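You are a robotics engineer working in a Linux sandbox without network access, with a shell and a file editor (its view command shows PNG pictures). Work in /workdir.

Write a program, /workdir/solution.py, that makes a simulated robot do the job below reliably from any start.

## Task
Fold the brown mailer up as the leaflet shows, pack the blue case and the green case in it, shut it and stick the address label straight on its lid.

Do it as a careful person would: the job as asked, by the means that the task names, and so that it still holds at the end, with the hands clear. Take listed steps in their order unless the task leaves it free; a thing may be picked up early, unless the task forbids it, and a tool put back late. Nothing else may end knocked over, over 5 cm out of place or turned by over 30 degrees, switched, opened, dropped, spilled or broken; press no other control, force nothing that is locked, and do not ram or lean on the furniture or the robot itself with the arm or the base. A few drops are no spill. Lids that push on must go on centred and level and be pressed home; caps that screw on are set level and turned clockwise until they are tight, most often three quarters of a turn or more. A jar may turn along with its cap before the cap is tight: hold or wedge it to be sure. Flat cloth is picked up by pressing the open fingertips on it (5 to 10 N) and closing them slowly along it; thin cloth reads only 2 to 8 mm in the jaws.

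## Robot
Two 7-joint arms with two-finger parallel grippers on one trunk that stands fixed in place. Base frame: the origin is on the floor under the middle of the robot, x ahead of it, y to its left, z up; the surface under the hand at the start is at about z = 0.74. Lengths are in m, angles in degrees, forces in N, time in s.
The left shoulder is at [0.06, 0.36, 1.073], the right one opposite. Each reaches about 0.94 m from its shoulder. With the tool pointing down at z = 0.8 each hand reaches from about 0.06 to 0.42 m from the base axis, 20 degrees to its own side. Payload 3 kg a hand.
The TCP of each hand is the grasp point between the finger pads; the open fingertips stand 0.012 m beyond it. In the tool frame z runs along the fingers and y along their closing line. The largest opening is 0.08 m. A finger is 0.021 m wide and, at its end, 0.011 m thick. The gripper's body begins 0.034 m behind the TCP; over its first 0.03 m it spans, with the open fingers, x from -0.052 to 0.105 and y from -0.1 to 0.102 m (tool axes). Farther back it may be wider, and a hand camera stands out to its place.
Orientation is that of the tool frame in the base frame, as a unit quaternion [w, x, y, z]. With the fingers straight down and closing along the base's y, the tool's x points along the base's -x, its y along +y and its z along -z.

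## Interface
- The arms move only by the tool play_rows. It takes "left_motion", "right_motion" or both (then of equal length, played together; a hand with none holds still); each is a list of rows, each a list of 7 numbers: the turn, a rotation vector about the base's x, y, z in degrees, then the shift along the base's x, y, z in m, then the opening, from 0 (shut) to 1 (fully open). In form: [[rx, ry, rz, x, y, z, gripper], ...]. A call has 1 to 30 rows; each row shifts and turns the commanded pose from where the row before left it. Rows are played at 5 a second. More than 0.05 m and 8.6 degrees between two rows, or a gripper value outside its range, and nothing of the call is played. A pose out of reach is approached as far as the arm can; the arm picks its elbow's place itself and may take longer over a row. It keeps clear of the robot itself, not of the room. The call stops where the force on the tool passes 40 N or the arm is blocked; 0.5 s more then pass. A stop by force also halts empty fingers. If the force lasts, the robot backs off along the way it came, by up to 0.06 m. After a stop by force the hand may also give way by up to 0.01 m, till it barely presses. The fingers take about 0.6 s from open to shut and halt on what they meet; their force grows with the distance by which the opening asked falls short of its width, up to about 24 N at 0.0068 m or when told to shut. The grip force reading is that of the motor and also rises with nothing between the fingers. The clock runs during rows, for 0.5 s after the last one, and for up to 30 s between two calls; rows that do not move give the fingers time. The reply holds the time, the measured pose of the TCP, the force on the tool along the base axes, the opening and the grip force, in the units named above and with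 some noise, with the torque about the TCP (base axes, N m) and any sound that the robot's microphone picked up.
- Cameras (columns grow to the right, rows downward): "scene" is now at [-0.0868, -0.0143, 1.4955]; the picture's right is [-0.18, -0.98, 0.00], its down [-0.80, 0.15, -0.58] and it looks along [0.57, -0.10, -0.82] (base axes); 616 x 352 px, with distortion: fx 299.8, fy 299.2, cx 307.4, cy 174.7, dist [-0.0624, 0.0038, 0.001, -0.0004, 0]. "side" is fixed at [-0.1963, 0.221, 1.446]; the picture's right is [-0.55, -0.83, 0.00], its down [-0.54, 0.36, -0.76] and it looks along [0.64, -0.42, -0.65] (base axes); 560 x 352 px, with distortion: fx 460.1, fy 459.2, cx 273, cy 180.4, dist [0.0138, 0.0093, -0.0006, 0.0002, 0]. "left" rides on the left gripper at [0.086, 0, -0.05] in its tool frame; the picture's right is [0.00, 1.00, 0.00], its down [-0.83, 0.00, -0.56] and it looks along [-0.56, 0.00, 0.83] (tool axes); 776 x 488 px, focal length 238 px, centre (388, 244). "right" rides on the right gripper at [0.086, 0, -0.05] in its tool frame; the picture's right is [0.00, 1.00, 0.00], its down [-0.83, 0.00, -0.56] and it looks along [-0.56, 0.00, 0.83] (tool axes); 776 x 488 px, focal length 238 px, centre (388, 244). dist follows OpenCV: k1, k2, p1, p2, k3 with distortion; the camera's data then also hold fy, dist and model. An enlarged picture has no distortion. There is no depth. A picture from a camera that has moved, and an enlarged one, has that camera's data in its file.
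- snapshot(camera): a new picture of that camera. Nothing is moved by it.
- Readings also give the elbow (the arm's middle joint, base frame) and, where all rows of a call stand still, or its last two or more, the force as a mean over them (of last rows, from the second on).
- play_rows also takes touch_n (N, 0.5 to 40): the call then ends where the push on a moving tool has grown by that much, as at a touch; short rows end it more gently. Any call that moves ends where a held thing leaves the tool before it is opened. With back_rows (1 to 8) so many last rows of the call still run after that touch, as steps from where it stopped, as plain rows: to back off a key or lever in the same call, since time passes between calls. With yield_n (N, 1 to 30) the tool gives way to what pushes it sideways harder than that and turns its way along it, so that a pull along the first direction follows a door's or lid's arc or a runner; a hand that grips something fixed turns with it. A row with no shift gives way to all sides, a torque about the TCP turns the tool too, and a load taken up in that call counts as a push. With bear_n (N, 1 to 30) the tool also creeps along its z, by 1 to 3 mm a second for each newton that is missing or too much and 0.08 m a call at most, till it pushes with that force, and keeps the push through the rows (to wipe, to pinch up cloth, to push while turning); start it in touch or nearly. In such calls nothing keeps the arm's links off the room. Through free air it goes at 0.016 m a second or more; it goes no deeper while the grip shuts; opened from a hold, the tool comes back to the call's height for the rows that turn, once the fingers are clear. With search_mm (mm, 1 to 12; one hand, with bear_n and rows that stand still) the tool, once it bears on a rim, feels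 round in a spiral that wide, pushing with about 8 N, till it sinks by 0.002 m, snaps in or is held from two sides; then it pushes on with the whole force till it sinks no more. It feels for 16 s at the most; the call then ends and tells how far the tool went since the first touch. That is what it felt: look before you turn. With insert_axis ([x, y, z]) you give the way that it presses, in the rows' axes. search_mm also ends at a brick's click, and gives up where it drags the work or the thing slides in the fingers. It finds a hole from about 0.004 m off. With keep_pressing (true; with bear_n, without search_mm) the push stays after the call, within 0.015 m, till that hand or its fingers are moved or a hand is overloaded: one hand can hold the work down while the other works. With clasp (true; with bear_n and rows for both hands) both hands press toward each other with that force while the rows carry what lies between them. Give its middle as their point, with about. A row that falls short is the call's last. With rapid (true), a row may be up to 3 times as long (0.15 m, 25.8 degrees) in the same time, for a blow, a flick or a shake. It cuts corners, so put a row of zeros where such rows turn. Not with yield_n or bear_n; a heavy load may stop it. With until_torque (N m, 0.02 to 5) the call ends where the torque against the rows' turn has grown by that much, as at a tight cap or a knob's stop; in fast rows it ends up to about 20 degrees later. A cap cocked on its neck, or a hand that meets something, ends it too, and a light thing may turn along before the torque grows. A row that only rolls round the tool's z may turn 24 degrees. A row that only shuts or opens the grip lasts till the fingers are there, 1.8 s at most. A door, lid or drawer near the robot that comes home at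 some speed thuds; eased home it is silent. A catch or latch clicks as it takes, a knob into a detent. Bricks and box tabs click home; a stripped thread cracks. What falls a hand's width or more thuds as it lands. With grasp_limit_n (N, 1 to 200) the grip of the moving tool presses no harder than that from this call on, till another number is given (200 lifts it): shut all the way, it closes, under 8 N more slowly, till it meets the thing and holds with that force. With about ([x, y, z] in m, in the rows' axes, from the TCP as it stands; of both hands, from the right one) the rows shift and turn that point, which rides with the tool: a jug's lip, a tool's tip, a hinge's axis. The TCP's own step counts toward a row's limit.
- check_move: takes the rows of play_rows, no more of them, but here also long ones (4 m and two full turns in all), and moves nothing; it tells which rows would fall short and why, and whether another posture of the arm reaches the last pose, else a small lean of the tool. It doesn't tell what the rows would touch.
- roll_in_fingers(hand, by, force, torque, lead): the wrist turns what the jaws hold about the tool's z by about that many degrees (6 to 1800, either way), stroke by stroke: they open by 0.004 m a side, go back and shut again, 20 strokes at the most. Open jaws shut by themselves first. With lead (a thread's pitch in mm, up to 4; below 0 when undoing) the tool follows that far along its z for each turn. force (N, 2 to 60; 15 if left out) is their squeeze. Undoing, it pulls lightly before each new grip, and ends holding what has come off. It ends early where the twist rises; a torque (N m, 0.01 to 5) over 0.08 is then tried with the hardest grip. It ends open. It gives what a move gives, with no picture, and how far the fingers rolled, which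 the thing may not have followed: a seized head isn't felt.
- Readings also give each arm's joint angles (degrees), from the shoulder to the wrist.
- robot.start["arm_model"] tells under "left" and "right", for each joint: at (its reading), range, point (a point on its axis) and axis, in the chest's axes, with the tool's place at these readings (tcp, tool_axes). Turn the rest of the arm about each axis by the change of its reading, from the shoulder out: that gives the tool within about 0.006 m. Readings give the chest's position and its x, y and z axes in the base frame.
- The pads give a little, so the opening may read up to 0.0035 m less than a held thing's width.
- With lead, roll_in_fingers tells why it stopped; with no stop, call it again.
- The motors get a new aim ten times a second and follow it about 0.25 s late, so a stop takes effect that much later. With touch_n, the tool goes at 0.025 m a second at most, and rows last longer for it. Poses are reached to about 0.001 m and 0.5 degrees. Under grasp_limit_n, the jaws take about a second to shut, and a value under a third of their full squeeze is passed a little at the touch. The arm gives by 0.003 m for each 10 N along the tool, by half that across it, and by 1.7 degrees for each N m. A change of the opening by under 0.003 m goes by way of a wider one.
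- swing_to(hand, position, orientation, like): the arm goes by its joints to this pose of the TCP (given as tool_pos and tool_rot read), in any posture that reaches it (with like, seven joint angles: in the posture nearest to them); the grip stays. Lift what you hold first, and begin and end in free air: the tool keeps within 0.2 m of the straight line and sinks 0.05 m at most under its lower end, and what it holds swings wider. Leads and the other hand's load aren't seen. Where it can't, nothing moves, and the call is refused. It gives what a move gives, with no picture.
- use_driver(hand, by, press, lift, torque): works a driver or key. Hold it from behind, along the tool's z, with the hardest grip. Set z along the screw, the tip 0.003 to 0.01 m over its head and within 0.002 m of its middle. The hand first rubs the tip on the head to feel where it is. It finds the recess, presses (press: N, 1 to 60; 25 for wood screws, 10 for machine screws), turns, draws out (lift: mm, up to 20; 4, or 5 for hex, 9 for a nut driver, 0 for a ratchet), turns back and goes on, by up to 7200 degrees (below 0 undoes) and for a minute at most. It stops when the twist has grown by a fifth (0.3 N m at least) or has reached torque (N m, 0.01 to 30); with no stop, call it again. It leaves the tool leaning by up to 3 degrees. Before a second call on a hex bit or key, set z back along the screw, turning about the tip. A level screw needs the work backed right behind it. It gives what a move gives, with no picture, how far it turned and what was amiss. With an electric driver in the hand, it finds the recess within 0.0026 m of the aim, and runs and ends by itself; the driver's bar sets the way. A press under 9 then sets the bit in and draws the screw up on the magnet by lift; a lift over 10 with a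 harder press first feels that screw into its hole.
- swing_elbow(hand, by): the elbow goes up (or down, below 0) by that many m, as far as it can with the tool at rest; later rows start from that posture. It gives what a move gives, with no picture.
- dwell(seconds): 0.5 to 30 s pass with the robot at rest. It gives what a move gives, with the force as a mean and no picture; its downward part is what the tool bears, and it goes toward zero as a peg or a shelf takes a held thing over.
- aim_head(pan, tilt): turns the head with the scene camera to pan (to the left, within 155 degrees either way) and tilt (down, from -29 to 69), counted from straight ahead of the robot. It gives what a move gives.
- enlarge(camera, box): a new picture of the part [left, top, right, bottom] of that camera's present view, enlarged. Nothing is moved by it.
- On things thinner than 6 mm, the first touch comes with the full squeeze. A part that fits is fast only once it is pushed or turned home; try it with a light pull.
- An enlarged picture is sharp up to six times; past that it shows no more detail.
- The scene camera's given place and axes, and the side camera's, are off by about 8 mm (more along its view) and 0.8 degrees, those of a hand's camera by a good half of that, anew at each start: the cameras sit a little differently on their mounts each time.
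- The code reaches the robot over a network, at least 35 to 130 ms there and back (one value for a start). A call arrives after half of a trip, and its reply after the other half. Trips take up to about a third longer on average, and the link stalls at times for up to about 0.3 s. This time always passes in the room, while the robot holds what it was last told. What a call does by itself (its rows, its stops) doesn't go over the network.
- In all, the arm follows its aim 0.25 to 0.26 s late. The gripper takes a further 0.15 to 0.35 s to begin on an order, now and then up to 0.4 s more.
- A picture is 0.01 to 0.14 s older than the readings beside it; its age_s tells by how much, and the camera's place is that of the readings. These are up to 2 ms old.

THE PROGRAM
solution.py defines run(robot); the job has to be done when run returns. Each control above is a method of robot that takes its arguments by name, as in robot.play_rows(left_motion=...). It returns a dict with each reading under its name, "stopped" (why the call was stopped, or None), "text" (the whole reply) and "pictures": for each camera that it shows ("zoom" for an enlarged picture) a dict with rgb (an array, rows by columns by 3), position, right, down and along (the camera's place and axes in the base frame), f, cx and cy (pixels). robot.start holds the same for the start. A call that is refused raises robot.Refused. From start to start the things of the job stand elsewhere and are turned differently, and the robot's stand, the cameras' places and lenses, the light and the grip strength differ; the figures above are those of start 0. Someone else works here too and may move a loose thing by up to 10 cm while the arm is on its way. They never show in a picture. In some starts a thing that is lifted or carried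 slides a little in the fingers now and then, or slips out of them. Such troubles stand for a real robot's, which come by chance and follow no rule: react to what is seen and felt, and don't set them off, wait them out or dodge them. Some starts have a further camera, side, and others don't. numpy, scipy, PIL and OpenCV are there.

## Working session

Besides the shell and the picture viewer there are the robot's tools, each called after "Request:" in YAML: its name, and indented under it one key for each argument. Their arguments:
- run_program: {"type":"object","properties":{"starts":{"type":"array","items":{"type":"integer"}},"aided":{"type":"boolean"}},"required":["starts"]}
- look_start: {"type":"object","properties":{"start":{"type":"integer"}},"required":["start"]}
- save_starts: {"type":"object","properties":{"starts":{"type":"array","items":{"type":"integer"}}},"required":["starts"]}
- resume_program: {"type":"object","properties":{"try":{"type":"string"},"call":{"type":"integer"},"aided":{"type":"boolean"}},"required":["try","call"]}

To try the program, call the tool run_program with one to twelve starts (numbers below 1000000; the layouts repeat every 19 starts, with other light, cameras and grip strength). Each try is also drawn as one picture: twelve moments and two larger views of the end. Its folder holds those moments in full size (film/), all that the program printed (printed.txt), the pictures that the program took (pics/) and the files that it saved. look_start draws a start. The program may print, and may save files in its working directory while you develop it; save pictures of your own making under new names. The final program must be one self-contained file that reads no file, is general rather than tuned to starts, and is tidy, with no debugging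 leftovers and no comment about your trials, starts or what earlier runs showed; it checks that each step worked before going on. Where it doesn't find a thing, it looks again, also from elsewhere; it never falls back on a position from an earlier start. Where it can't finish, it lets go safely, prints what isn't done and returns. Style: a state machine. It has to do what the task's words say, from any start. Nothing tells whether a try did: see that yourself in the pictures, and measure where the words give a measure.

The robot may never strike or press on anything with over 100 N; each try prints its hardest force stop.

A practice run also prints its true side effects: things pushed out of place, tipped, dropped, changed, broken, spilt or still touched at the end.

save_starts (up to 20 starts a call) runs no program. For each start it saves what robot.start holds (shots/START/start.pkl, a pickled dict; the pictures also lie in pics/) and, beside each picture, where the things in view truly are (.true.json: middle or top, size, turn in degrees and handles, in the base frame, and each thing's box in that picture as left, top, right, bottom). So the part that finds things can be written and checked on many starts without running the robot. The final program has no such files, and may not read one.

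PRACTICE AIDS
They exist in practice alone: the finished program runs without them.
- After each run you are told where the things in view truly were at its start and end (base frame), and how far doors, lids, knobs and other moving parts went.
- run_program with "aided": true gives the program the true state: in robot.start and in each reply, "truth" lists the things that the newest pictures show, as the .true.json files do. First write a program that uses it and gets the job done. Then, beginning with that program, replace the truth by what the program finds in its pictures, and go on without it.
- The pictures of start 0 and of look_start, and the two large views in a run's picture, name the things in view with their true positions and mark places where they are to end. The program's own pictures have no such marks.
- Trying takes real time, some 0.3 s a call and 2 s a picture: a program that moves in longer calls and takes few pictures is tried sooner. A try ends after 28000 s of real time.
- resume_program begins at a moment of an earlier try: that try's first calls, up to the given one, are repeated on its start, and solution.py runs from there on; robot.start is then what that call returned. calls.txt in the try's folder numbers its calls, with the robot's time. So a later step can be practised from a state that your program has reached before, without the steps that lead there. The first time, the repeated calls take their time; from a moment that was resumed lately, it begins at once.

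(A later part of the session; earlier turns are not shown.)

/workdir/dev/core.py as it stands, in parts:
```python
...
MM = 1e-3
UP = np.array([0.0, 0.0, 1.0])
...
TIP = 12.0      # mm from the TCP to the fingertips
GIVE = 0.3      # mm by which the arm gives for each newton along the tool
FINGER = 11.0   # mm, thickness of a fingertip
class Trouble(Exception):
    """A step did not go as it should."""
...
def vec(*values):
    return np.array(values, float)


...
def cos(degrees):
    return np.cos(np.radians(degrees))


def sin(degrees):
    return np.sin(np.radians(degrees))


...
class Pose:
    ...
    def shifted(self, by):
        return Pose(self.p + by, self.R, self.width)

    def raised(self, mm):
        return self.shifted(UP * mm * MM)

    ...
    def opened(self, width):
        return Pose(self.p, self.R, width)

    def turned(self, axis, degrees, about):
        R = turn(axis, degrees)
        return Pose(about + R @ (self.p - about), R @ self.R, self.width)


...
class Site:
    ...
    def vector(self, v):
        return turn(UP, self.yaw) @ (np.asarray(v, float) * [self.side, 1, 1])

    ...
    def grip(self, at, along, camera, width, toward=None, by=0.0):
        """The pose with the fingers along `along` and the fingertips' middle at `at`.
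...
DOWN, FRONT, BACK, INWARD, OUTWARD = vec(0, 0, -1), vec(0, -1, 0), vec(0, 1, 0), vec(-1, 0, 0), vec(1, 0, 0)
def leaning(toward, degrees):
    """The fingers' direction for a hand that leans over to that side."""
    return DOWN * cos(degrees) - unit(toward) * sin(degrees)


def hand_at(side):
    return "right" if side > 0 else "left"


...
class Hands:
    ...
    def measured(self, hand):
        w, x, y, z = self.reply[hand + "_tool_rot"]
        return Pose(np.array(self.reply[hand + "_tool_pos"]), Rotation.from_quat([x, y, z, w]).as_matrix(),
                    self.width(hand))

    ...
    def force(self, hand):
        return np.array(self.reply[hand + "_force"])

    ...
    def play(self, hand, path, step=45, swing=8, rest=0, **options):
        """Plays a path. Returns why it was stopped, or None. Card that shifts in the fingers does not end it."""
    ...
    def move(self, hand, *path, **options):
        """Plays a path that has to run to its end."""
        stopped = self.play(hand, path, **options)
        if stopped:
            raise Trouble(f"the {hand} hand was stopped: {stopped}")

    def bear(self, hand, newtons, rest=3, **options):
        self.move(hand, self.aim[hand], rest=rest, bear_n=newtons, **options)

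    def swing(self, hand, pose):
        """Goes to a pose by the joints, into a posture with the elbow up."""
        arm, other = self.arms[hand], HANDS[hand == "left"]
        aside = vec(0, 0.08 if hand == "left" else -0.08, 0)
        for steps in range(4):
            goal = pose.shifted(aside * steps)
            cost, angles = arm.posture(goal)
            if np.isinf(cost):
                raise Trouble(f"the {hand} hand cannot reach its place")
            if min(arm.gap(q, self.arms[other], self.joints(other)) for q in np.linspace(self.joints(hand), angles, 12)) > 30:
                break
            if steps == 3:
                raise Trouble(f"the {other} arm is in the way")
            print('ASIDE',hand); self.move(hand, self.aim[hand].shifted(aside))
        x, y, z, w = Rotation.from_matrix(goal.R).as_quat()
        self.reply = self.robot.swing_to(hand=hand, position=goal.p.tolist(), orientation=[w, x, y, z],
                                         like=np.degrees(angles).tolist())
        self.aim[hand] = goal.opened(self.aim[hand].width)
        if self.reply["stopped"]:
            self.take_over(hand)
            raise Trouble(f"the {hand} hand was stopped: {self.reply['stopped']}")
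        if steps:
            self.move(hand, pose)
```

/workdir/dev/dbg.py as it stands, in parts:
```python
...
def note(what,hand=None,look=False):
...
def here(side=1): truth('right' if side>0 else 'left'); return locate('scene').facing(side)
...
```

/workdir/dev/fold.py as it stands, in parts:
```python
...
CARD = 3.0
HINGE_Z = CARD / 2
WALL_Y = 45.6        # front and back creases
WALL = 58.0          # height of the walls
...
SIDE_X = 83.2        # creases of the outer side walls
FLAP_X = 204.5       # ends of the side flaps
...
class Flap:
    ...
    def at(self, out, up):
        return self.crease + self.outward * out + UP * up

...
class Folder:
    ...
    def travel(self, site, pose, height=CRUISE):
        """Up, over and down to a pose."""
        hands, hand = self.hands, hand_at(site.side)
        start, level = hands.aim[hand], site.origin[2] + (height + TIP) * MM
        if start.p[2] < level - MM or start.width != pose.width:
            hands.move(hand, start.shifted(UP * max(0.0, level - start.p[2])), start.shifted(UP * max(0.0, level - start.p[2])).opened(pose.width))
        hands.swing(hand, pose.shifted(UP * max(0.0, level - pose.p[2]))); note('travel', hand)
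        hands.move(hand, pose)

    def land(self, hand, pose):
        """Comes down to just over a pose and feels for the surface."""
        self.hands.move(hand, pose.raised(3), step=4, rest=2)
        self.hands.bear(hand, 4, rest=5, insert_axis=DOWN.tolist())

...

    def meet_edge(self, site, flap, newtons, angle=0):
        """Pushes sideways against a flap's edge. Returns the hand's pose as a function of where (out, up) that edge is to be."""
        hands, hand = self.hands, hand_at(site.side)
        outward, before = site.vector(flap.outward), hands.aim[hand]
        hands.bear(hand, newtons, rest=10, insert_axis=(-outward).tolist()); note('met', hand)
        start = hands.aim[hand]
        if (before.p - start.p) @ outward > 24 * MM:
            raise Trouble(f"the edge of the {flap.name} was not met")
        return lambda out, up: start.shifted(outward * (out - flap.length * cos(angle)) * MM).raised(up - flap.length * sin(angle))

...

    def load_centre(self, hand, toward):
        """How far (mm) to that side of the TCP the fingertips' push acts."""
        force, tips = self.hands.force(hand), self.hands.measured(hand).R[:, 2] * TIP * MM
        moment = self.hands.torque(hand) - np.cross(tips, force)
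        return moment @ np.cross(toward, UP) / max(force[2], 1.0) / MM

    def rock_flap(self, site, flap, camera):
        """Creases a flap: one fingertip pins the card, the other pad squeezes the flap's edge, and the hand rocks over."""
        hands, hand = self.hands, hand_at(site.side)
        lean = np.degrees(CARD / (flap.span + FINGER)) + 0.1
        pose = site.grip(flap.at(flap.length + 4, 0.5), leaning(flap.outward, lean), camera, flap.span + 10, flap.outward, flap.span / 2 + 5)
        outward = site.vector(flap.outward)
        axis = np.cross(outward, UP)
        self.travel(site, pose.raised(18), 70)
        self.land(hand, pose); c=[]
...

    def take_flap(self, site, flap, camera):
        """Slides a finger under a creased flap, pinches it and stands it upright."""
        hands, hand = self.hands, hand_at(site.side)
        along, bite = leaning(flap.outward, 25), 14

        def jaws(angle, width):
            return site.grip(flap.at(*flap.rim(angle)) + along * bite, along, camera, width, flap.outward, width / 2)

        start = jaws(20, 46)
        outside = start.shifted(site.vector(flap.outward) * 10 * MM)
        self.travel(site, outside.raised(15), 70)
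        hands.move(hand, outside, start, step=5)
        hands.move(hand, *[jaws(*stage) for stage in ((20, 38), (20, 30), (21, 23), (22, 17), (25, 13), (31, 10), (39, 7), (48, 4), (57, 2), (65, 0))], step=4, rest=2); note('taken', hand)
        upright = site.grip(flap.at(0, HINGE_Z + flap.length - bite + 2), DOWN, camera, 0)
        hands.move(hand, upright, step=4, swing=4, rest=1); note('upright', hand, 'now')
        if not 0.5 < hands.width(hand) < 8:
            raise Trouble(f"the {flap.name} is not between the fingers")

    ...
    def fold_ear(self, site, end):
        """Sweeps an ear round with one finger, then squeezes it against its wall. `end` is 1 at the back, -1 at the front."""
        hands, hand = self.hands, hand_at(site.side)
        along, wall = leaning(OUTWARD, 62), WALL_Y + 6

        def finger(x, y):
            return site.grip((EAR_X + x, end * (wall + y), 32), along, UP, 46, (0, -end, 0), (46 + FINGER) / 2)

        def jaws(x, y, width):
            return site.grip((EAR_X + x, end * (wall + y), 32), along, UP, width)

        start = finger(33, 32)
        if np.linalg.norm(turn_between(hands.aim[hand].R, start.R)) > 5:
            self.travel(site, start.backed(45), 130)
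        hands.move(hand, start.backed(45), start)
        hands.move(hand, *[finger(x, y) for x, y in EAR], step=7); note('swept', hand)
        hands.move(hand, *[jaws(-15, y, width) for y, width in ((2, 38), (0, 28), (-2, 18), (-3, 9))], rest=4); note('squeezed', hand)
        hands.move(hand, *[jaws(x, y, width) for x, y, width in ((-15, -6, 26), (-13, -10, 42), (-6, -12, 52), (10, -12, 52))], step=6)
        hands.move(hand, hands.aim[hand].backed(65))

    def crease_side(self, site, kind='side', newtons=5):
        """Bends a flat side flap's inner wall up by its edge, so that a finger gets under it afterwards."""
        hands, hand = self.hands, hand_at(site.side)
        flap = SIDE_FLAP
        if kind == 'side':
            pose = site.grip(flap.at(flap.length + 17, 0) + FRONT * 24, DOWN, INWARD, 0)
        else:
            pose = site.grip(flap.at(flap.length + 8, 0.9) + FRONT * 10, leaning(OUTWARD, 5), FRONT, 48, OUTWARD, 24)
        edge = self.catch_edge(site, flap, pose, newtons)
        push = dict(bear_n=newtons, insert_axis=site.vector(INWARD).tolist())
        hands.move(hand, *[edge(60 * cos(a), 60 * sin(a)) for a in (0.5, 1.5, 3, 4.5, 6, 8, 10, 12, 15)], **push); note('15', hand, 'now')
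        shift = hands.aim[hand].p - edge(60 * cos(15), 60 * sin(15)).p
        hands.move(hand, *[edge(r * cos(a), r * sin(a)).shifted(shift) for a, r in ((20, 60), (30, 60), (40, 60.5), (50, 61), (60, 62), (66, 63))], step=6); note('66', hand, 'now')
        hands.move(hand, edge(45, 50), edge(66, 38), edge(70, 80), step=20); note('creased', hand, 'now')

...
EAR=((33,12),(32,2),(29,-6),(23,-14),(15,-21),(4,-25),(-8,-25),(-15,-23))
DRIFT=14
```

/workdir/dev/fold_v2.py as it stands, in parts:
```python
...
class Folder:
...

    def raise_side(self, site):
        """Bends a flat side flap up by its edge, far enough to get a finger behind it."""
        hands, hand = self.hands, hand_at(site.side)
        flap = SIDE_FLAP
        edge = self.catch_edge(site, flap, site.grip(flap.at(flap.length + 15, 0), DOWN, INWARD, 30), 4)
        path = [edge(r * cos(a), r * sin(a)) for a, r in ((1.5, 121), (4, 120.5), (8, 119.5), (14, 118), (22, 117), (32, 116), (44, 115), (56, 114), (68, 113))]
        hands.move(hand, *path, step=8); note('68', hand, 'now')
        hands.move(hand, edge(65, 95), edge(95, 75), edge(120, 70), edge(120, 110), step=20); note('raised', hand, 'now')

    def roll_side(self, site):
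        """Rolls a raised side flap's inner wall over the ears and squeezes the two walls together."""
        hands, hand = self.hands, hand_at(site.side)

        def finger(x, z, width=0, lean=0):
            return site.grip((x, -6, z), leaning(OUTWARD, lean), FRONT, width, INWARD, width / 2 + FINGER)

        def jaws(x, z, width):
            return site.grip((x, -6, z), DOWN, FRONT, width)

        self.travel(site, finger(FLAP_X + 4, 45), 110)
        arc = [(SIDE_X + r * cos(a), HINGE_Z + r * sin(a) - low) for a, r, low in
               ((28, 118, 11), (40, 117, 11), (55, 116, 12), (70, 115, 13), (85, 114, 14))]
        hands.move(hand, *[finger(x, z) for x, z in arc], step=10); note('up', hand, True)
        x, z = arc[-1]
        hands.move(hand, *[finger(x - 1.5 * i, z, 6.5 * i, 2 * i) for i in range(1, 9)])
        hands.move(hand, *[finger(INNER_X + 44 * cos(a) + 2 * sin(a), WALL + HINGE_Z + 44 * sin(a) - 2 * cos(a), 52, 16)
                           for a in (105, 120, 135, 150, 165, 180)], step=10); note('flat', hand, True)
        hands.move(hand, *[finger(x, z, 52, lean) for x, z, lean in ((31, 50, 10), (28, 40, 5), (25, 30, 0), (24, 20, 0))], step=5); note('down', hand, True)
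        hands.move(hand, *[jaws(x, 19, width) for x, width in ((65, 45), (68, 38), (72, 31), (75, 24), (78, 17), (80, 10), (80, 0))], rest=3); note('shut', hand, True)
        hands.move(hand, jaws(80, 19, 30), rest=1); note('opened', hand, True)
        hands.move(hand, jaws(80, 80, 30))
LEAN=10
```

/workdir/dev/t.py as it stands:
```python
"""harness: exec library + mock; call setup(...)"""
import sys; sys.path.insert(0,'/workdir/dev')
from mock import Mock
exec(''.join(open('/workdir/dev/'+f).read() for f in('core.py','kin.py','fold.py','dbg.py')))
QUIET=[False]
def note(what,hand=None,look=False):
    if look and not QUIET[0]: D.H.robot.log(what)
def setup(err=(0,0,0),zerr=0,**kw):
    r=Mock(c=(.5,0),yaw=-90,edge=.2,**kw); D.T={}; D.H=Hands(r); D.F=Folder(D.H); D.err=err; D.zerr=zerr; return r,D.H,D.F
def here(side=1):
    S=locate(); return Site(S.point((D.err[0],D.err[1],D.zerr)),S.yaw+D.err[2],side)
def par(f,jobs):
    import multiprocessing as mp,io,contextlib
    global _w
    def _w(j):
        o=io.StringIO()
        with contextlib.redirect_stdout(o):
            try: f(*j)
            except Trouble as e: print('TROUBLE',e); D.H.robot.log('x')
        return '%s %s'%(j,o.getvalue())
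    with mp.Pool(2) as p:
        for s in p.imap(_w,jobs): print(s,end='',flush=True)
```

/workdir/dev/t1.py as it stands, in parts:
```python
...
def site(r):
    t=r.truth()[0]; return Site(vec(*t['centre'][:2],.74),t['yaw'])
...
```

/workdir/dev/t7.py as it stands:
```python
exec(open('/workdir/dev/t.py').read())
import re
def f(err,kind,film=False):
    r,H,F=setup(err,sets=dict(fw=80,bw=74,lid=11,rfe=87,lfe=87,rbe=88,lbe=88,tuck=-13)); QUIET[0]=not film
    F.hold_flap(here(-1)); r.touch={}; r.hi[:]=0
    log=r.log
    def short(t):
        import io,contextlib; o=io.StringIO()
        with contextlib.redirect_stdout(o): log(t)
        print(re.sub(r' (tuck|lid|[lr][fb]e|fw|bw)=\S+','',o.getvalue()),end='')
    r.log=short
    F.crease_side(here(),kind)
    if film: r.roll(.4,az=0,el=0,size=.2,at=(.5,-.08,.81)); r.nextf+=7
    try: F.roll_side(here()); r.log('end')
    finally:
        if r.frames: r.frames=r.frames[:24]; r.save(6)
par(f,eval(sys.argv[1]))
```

```bash
cd /workdir/dev; python - <<'E'
s=open('fold.py').read()
a=s.index("    def meet_edge"); b=s.index("    def load_centre")
s=s[:a]+s[b:]
a=s.index("    def rock_flap"); b=s.index("    def take_flap")
s=s[:a]+'''    def land_beside(self, hand, pose, push):
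        """Feels for the table, skims over it by `push`, so that a pad meets the card's edge, and comes down again."""
        hands = self.hands
        self.land(hand, pose)
        skim = hands.aim[hand].raised(GIVE * hands.force(hand)[2] + 0.5)
        hands.move(hand, skim, skim, skim.shifted(push), step=2.5)
        hands.bear(hand, 4, insert_axis=DOWN.tolist())

    def rock_flap(self, site, flap, camera):
        """Creases a flap: one fingertip pins the card, the other pad squeezes the flap's edge, and the hand rocks over."""
        hands, hand = self.hands, hand_at(site.side)
        lean = np.degrees(CARD / (flap.span + FINGER)) + 0.3
        pose = site.grip(flap.at(flap.length + 5, 0.5), leaning(flap.outward, lean), camera, flap.span, flap.outward, flap.span / 2)
        outward = site.vector(flap.outward)
        axis = np.cross(outward, UP)
        self.travel(site, pose.raised(18), 70)
        self.land_beside(hand, pose, -outward * 9 * MM); c=[]
        hands.bear(hand, 12, rest=1)
        for _ in range(4):
            centre = self.load_centre(hand, outward) / (flap.span / 2 + FINGER / 2); c.append(centre*100)
            if -0.6 < centre < 0.3:
                break
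            pose = hands.aim[hand]
            hands.move(hand, pose.turned(axis, 0.5 * np.sign(centre), pose.p), rest=2, bear_n=12)
        hands.move(hand, hands.aim[hand].opened(0), bear_n=15, grasp_limit_n=SQ)
        width = hands.width(hand); note('sq%s'%(np.round(c)),hand)
        pose, pivot = hands.aim[hand], hands.measured(hand).p - (outward * (width / 2 + 8) + UP * TIP) * MM
        path = [pose.turned(axis, angle, pivot).shifted(-outward * DRIFT * sin(angle) * MM) for angle in np.cumsum([0.3, 0.4, 0.5, 0.8, 1, 1, 1, 1.5, 1.5] + [2] * 12)]
        stopped = hands.play(hand, path, bear_n=NN, insert_axis=DOWN.tolist()); note('rocked', hand); stopped and print(stopped[:70])
        slipped = stopped or hands.width(hand) < width - 16
        pose = hands.aim[hand].opened(hands.width(hand) + 4).raised(GIVE * NN + 2)
        hands.move(hand, pose.opened(0), rest=1)
        away = outward * MM
        hands.move(hand, pose, pose.raised(8).shifted(6 * away), pose.raised(14).shifted(26 * away), pose.raised(40).shifted(32 * away), step=7, grasp_limit_n=200); note('set', None, hand)
        if slipped:
            raise Trouble(f"the {flap.name} slipped off the finger")

'''+s[b:]
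a=s.index("    def crease_side"); b=s.index("EAR=(")
s=s[:a]+'''    def raise_side(self, site):
        """Lifts a flat side flap by its edge with one pad and curls it over, so that it stays half raised."""
        hands, hand = self.hands, hand_at(site.side)
        inward = site.vector(INWARD)

        def pad(x, z, lean=4.6):
            return site.grip((x, -20, z), leaning(OUTWARD, lean), FRONT, 42, OUTWARD, 21)

        self.travel(site, pad(FLAP_X + 8, 18), 110)
        self.land(hand, pad(FLAP_X + 8, 1))
        push = dict(bear_n=PUSH, insert_axis=inward.tolist())
        skim = hands.aim[hand].raised(GIVE * hands.force(hand)[2] + 0.3)
        hands.move(hand, skim, rest=1)
        hands.bear(hand, 3, rest=7, insert_axis=inward.tolist())
        hands.bear(hand, 4, insert_axis=DOWN.tolist())
        hands.move(hand, hands.aim[hand], rest=4, **push); note('met', hand)
        start, offset = hands.aim[hand], hands.aim[hand].p - pad(FLAP_X, 1).p
        hands.move(hand, *[start.raised(60 * sin(a)).shifted(inward * 60 * (1 - cos(a)) * MM) for a in (0.5, 1.2, 2.2, 3.5, 5, 7, 9, 11, 13, 16)], **push); note('lifted', hand, 'now')
        if (hands.aim[hand].p - start.p) @ inward > 9 * MM:
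            raise Trouble("the side flap slipped off the finger")
        hands.move(hand, *[pad(FLAP_X - 60 + 60 * cos(a), 60 * sin(a)).shifted(offset) for a in (22, 30, 38, 46)], step=5); note('46', hand, 'now')
        hands.move(hand, *[pad(x, z, lean) for x, z, lean in ((176, 46, 10), (164, 48, 14), (150, 56, 15), (132, 70, 15), (110, 82, 15), (88, 88, 15), (66, 85, 15), (50, 76, 15))], step=8); note('curled', hand, 'now')
        hands.move(hand, pad(90, 92, 15), pad(130, 95, 15), pad(165, 95, 15), pad(172, 122, 20), step=20); note('raised', hand, 'now')

    def roll_side(self, site):
        """Rolls a half-raised side flap over the ears with one finger and squeezes its two walls together."""
        hands, hand = self.hands, hand_at(site.side)

        def finger(x, z, width, lean):
            return site.grip((x, -6, z), leaning(OUTWARD, lean), FRONT, width, INWARD, width / 2 + FINGER)

        def behind(outer, bend, width, lean):
            """The inner finger behind the inner wall, 16 mm from its edge."""
            inner = outer + bend
            edge = vec(SIDE_X, HINGE_Z) + HINGE_Z * vec(sin(inner), -cos(inner))
            edge += sum(length * vec(cos(a), sin(a)) for length, a in ((WALL, outer), (6.7, outer + bend / 2), (59.5, inner)))
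            return finger(*edge - 16 * vec(cos(inner), sin(inner)), width, lean)

        def jaws(x, z, width):
            return site.grip((x, -6, z), DOWN, FRONT, width)

        hands.move(hand, finger(182, 128, 0, 20), finger(182, 78, 0, 20), step=25)
        hands.move(hand, *[behind(*stage) for stage in ((32, 56, 0, 22), (40, 64, 20, 25), (52, 72, 50, 25), (65, 78, 74, 26))], step=12); note('up', hand, 'now')
        hands.move(hand, *[behind(*stage) for stage in ((75, 82, 76, 27), (82, 86, 74, 28), (85, 89, 64, 28), (87, 92, 55, 27), (88, 95, 50, 25))], step=7); note('flat', hand, 'now')
        hands.move(hand, *[finger(x, z, w, lean) for x, z, w, lean in ((33, 50, 46, 19), (33, 40, 44, 12), (32, 30, 44, 5), (32, 23, 44, 0))], step=5); note('down', hand, 'now')
        hands.move(hand, *[jaws(x, 23, width) for x, width in ((68, 38), (72, 31), (75, 24), (78, 17), (79, 13))], rest=2); note('near', hand, 'now')
        hands.bear(hand, 8, rest=5); note('seated', hand, 'now')
        hands.move(hand, hands.aim[hand].opened(0), rest=1); note('shut', hand, 'now')
        hands.move(hand, hands.aim[hand].opened(30), jaws(76, 23, 36), rest=1); note('opened', hand, 'now')
        hands.move(hand, jaws(66, 30, 60), jaws(62, 55, 70), jaws(62, 80, 70), step=10)
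'''+s[b:].replace("DRIFT=14","DRIFT=7; SQ=7; NN=21; PUSH=6")
s=s.replace("along, wall = leaning(OUTWARD, 62), WALL_Y + 6","along, wall = leaning(OUTWARD, 67), WALL_Y + 6").replace("end * (wall + y), 32)","end * (wall + y), 36)")
s=s.replace("        hands.swing(hand, pose.shifted(UP * max(0.0, level - pose.p[2]))); note('travel', hand)\n","        hands.swing(hand, pose.shifted(UP * max(0.0, level - pose.p[2]))); note('travel', hand)\n")
open('fold.py','w').write(s)
s=open('core.py').read()
s=s.replace("12)) > 30:","12)) > 45 - 10 * steps:")
open('core.py','w').write(s)
E
sed -i 's/F.crease_side(here(),kind)/F.raise_side(here())/; s/def f(err,kind,film=False)/def f(err,film=False)/; s/r.nextf+=7/pass/; s/r.roll(.4,az=0,el=0,size=.2,at=(.5,-.08,.81))/r.roll(.6,az=0,el=0,size=.3,at=(.5,-.12,.83))/' t7.py
python - <<'E'
s=open('/workdir/dev/t7.py').read()
s=s.replace("    F.raise_side(here())\n","").replace("    try: F.roll_side","    try: F.raise_side(here()); F.roll_side").replace("; pass","; r.nextf+=13")
open('/workdir/dev/t7.py','w').write(s)
E
python t7.py "[((0,0,0),True),((3,3,0),),((-3,-3,0),)]"
```

```text
((0, 0, 0), True) lifted     t=23 rwt=7 riw=8 | at -0.0 0.3 z0.1 yaw-0.0 tilt0  | Lfin-lwt:12 Rfin-table:3 Rpad-riw:3
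46         t=25 rwt=15 riw=31 | at -0.0 0.4 z0.1 yaw-0.0 tilt0  | Rpad-riw:4 Lfin-lwt:11 Rfin-riw:1
curled     t=30 row=66 rwt=36 riw=64(73) | at -0.2 0.4 z0.0 yaw-0.1 tilt0  | Rfin-riw:9 Rpad-riw:10 Lfin-lwt:13
raised     t=33 row=30(66) rwt=13(36) riw=36(65) | at -0.2 0.4 z0.1 yaw-0.1 tilt0  | Rfin-riw:1 Lfin-lwt:12 Rpad-riw:0
up         t=36 row=64 rwt=30 riw=51 | at -0.2 0.4 z0.0 yaw-0.1 tilt0  | Lfin-lwt:12 Rfin-riw:1
flat       t=39 row=88 rwt=43 riw=59 | at -0.2 0.4 z0.0 yaw-0.1 tilt0  | Rfin-riw:1 Lfin-lwt:11 Rpad-riw:1
down       t=41 row=88 rwt=70 riw=69 | at -0.2 0.4 z0.0 yaw-0.1 tilt0  | Rpad-riw:1 Lfin-lwt:11 Rpad-row:1
near       t=43 row=89 rwt=69 riw=104 | at -0.2 0.4 z0.0 yaw-0.1 tilt0  | Rpad-row:4 Rpad-riw:2 Lfin-lwt:11
seated     t=44 row=89 rwt=70 riw=103 | at -0.2 0.4 z0.0 yaw-0.1 tilt0  | Rpad-row:2 Rpad-riw:2 Lfin-lwt:11
shut       t=46 row=90 rwt=67 riw=114 | at -0.2 0.5 z-0.0 yaw-0.1 tilt0 latch | Rpad-row:14 Rpad-riw:11 Lfin-lwt:11
opened     t=48 row=89 rwt=69 riw=110 | at -0.2 0.5 z0.1 yaw-0.1 tilt0 latch | Rpad-riw:0 Lfin-lwt:12
end        t=50 row=89 rwt=69 riw=110 | at -0.2 0.5 z0.1 yaw-0.1 tilt0 latch | Lfin-lwt:12
((3, 3, 0),) end        t=50 row=0(11) rwt=6(28) riw=33(79) | at -0.1 0.9 z0.0 yaw-0.0 tilt0  | Lfin-lwt:19 Rfin-table:3 Rpad-riw:9 Rfin-riw:20 Rbod-rfe:2 Lfin-low:1 Rpad-rfe:9
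((-3, -3, 0),) end        t=50 row=90 rwt=68 riw=111 lwt=-2 liw=2 | at 0.1 1.8 z0.0 yaw0.0 tilt0 latch | Lfin-lwt:3 Lfin-liw:12 Rfin-table:3 Rpad-riw:10 Rfin-riw:10 Rpad-row:14
```

View /tmp/m.png

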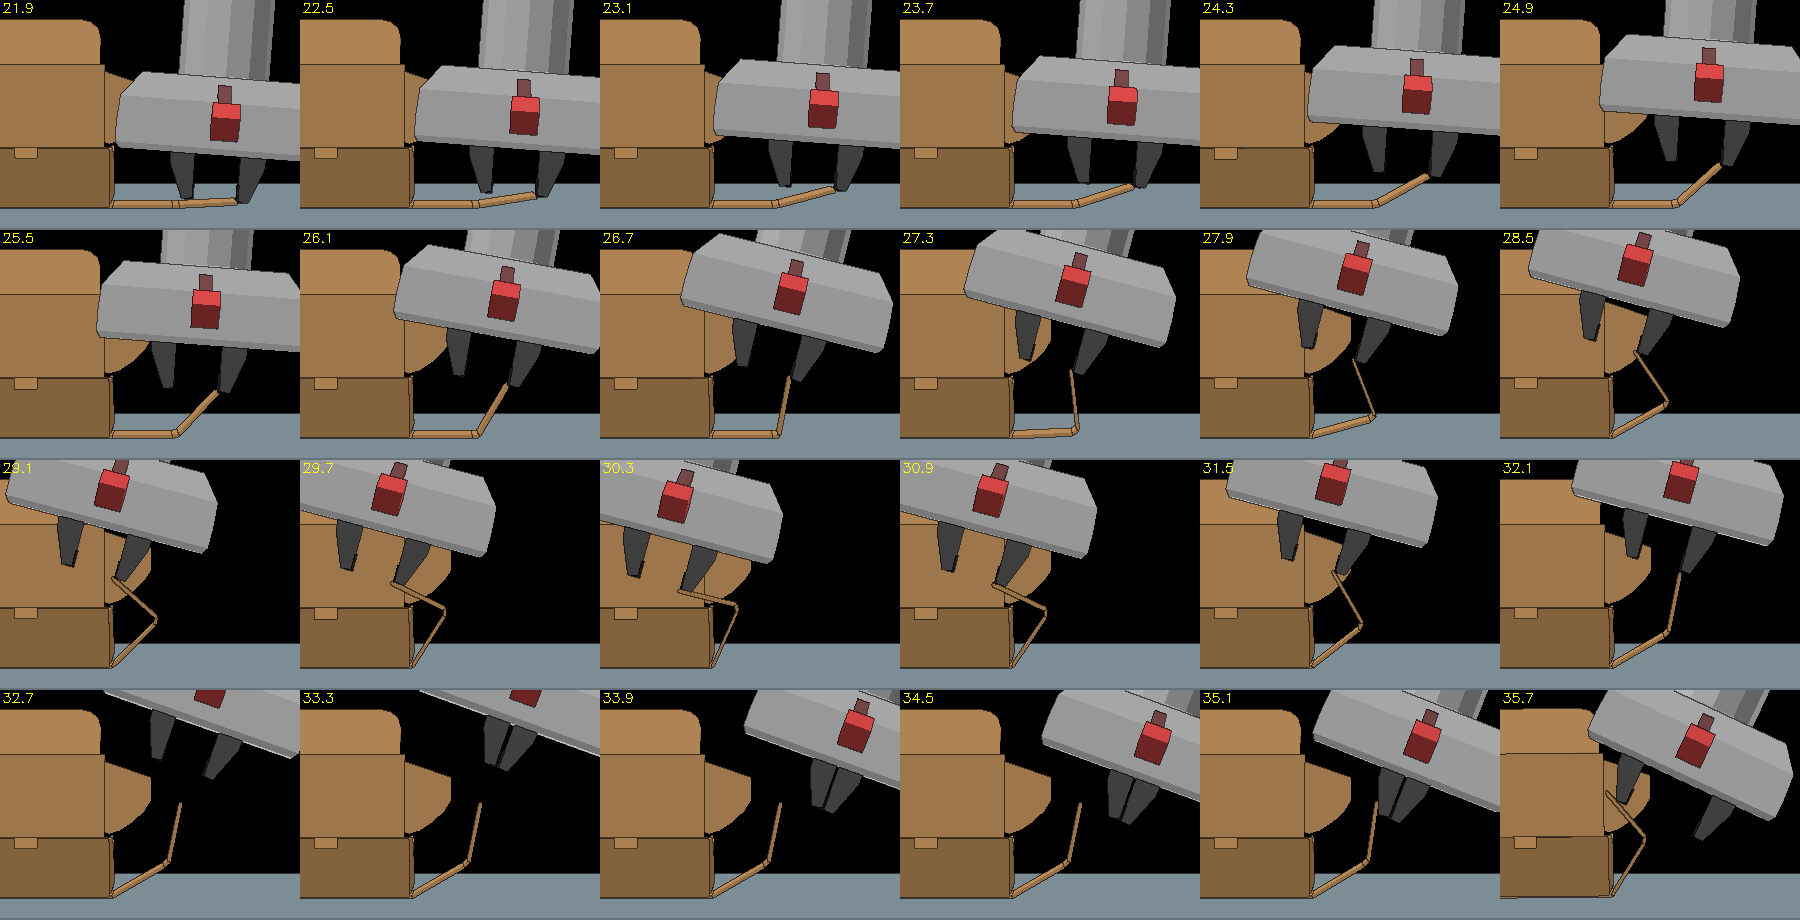

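```bash
cd /workdir; ls; ls dev; wc -l dev/*.py
```

```text
dev
pics
runs
shots
solution.py
start0
c1.py
clear.py
core.py
dbg.py
e1.py
e10.py
e11.py
e12.py
e13.py
e14.py
e15.py
e16.py
e17.py
e18.py
e19.py
e2.py
e20.py
e21.py
e22.py
e23.py
e24.py
e3.py
e4.py
e5.py
e6.py
e7.py
e8.py
e9.py
fold.py
fold_old.py
fold_v2.py
kin.py
lay.py
lib.py
m.py
mk.sh
mock.py
mont.py
ortho.py
pr.sh
stub.py
t.py
t1.py
t2.py
t3.py
t4.py
t5.py
t6.py
t7.py
t8.py
    12 dev/c1.py
    29 dev/clear.py
   226 dev/core.py
    62 dev/dbg.py
    15 dev/e1.py
    56 dev/e10.py
    21 dev/e11.py
    23 dev/e12.py
    13 dev/e13.py
    27 dev/e14.py
    18 dev/e15.py
    10 dev/e16.py
     7 dev/e17.py
    18 dev/e18.py
    19 dev/e19.py
    11 dev/e2.py
    24 dev/e20.py
    16 dev/e21.py
    13 dev/e22.py
    33 dev/e23.py
    25 dev/e24.py
    22 dev/e3.py
    21 dev/e4.py
    23 dev/e5.py
    21 dev/e6.py
    48 dev/e7.py
    34 dev/e8.py
    40 dev/e9.py
   283 dev/fold.py
   206 dev/fold_old.py
   210 dev/fold_v2.py
    66 dev/kin.py
    15 dev/lay.py
    90 dev/lib.py
     7 dev/m.py
   177 dev/mock.py
    16 dev/mont.py
    20 dev/ortho.py
    23 dev/stub.py
    22 dev/t.py
    11 dev/t1.py
    18 dev/t2.py
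    17 dev/t3.py
    22 dev/t4.py
    11 dev/t5.py
     5 dev/t6.py
    16 dev/t7.py
     6 dev/t8.py
  2128 total
```

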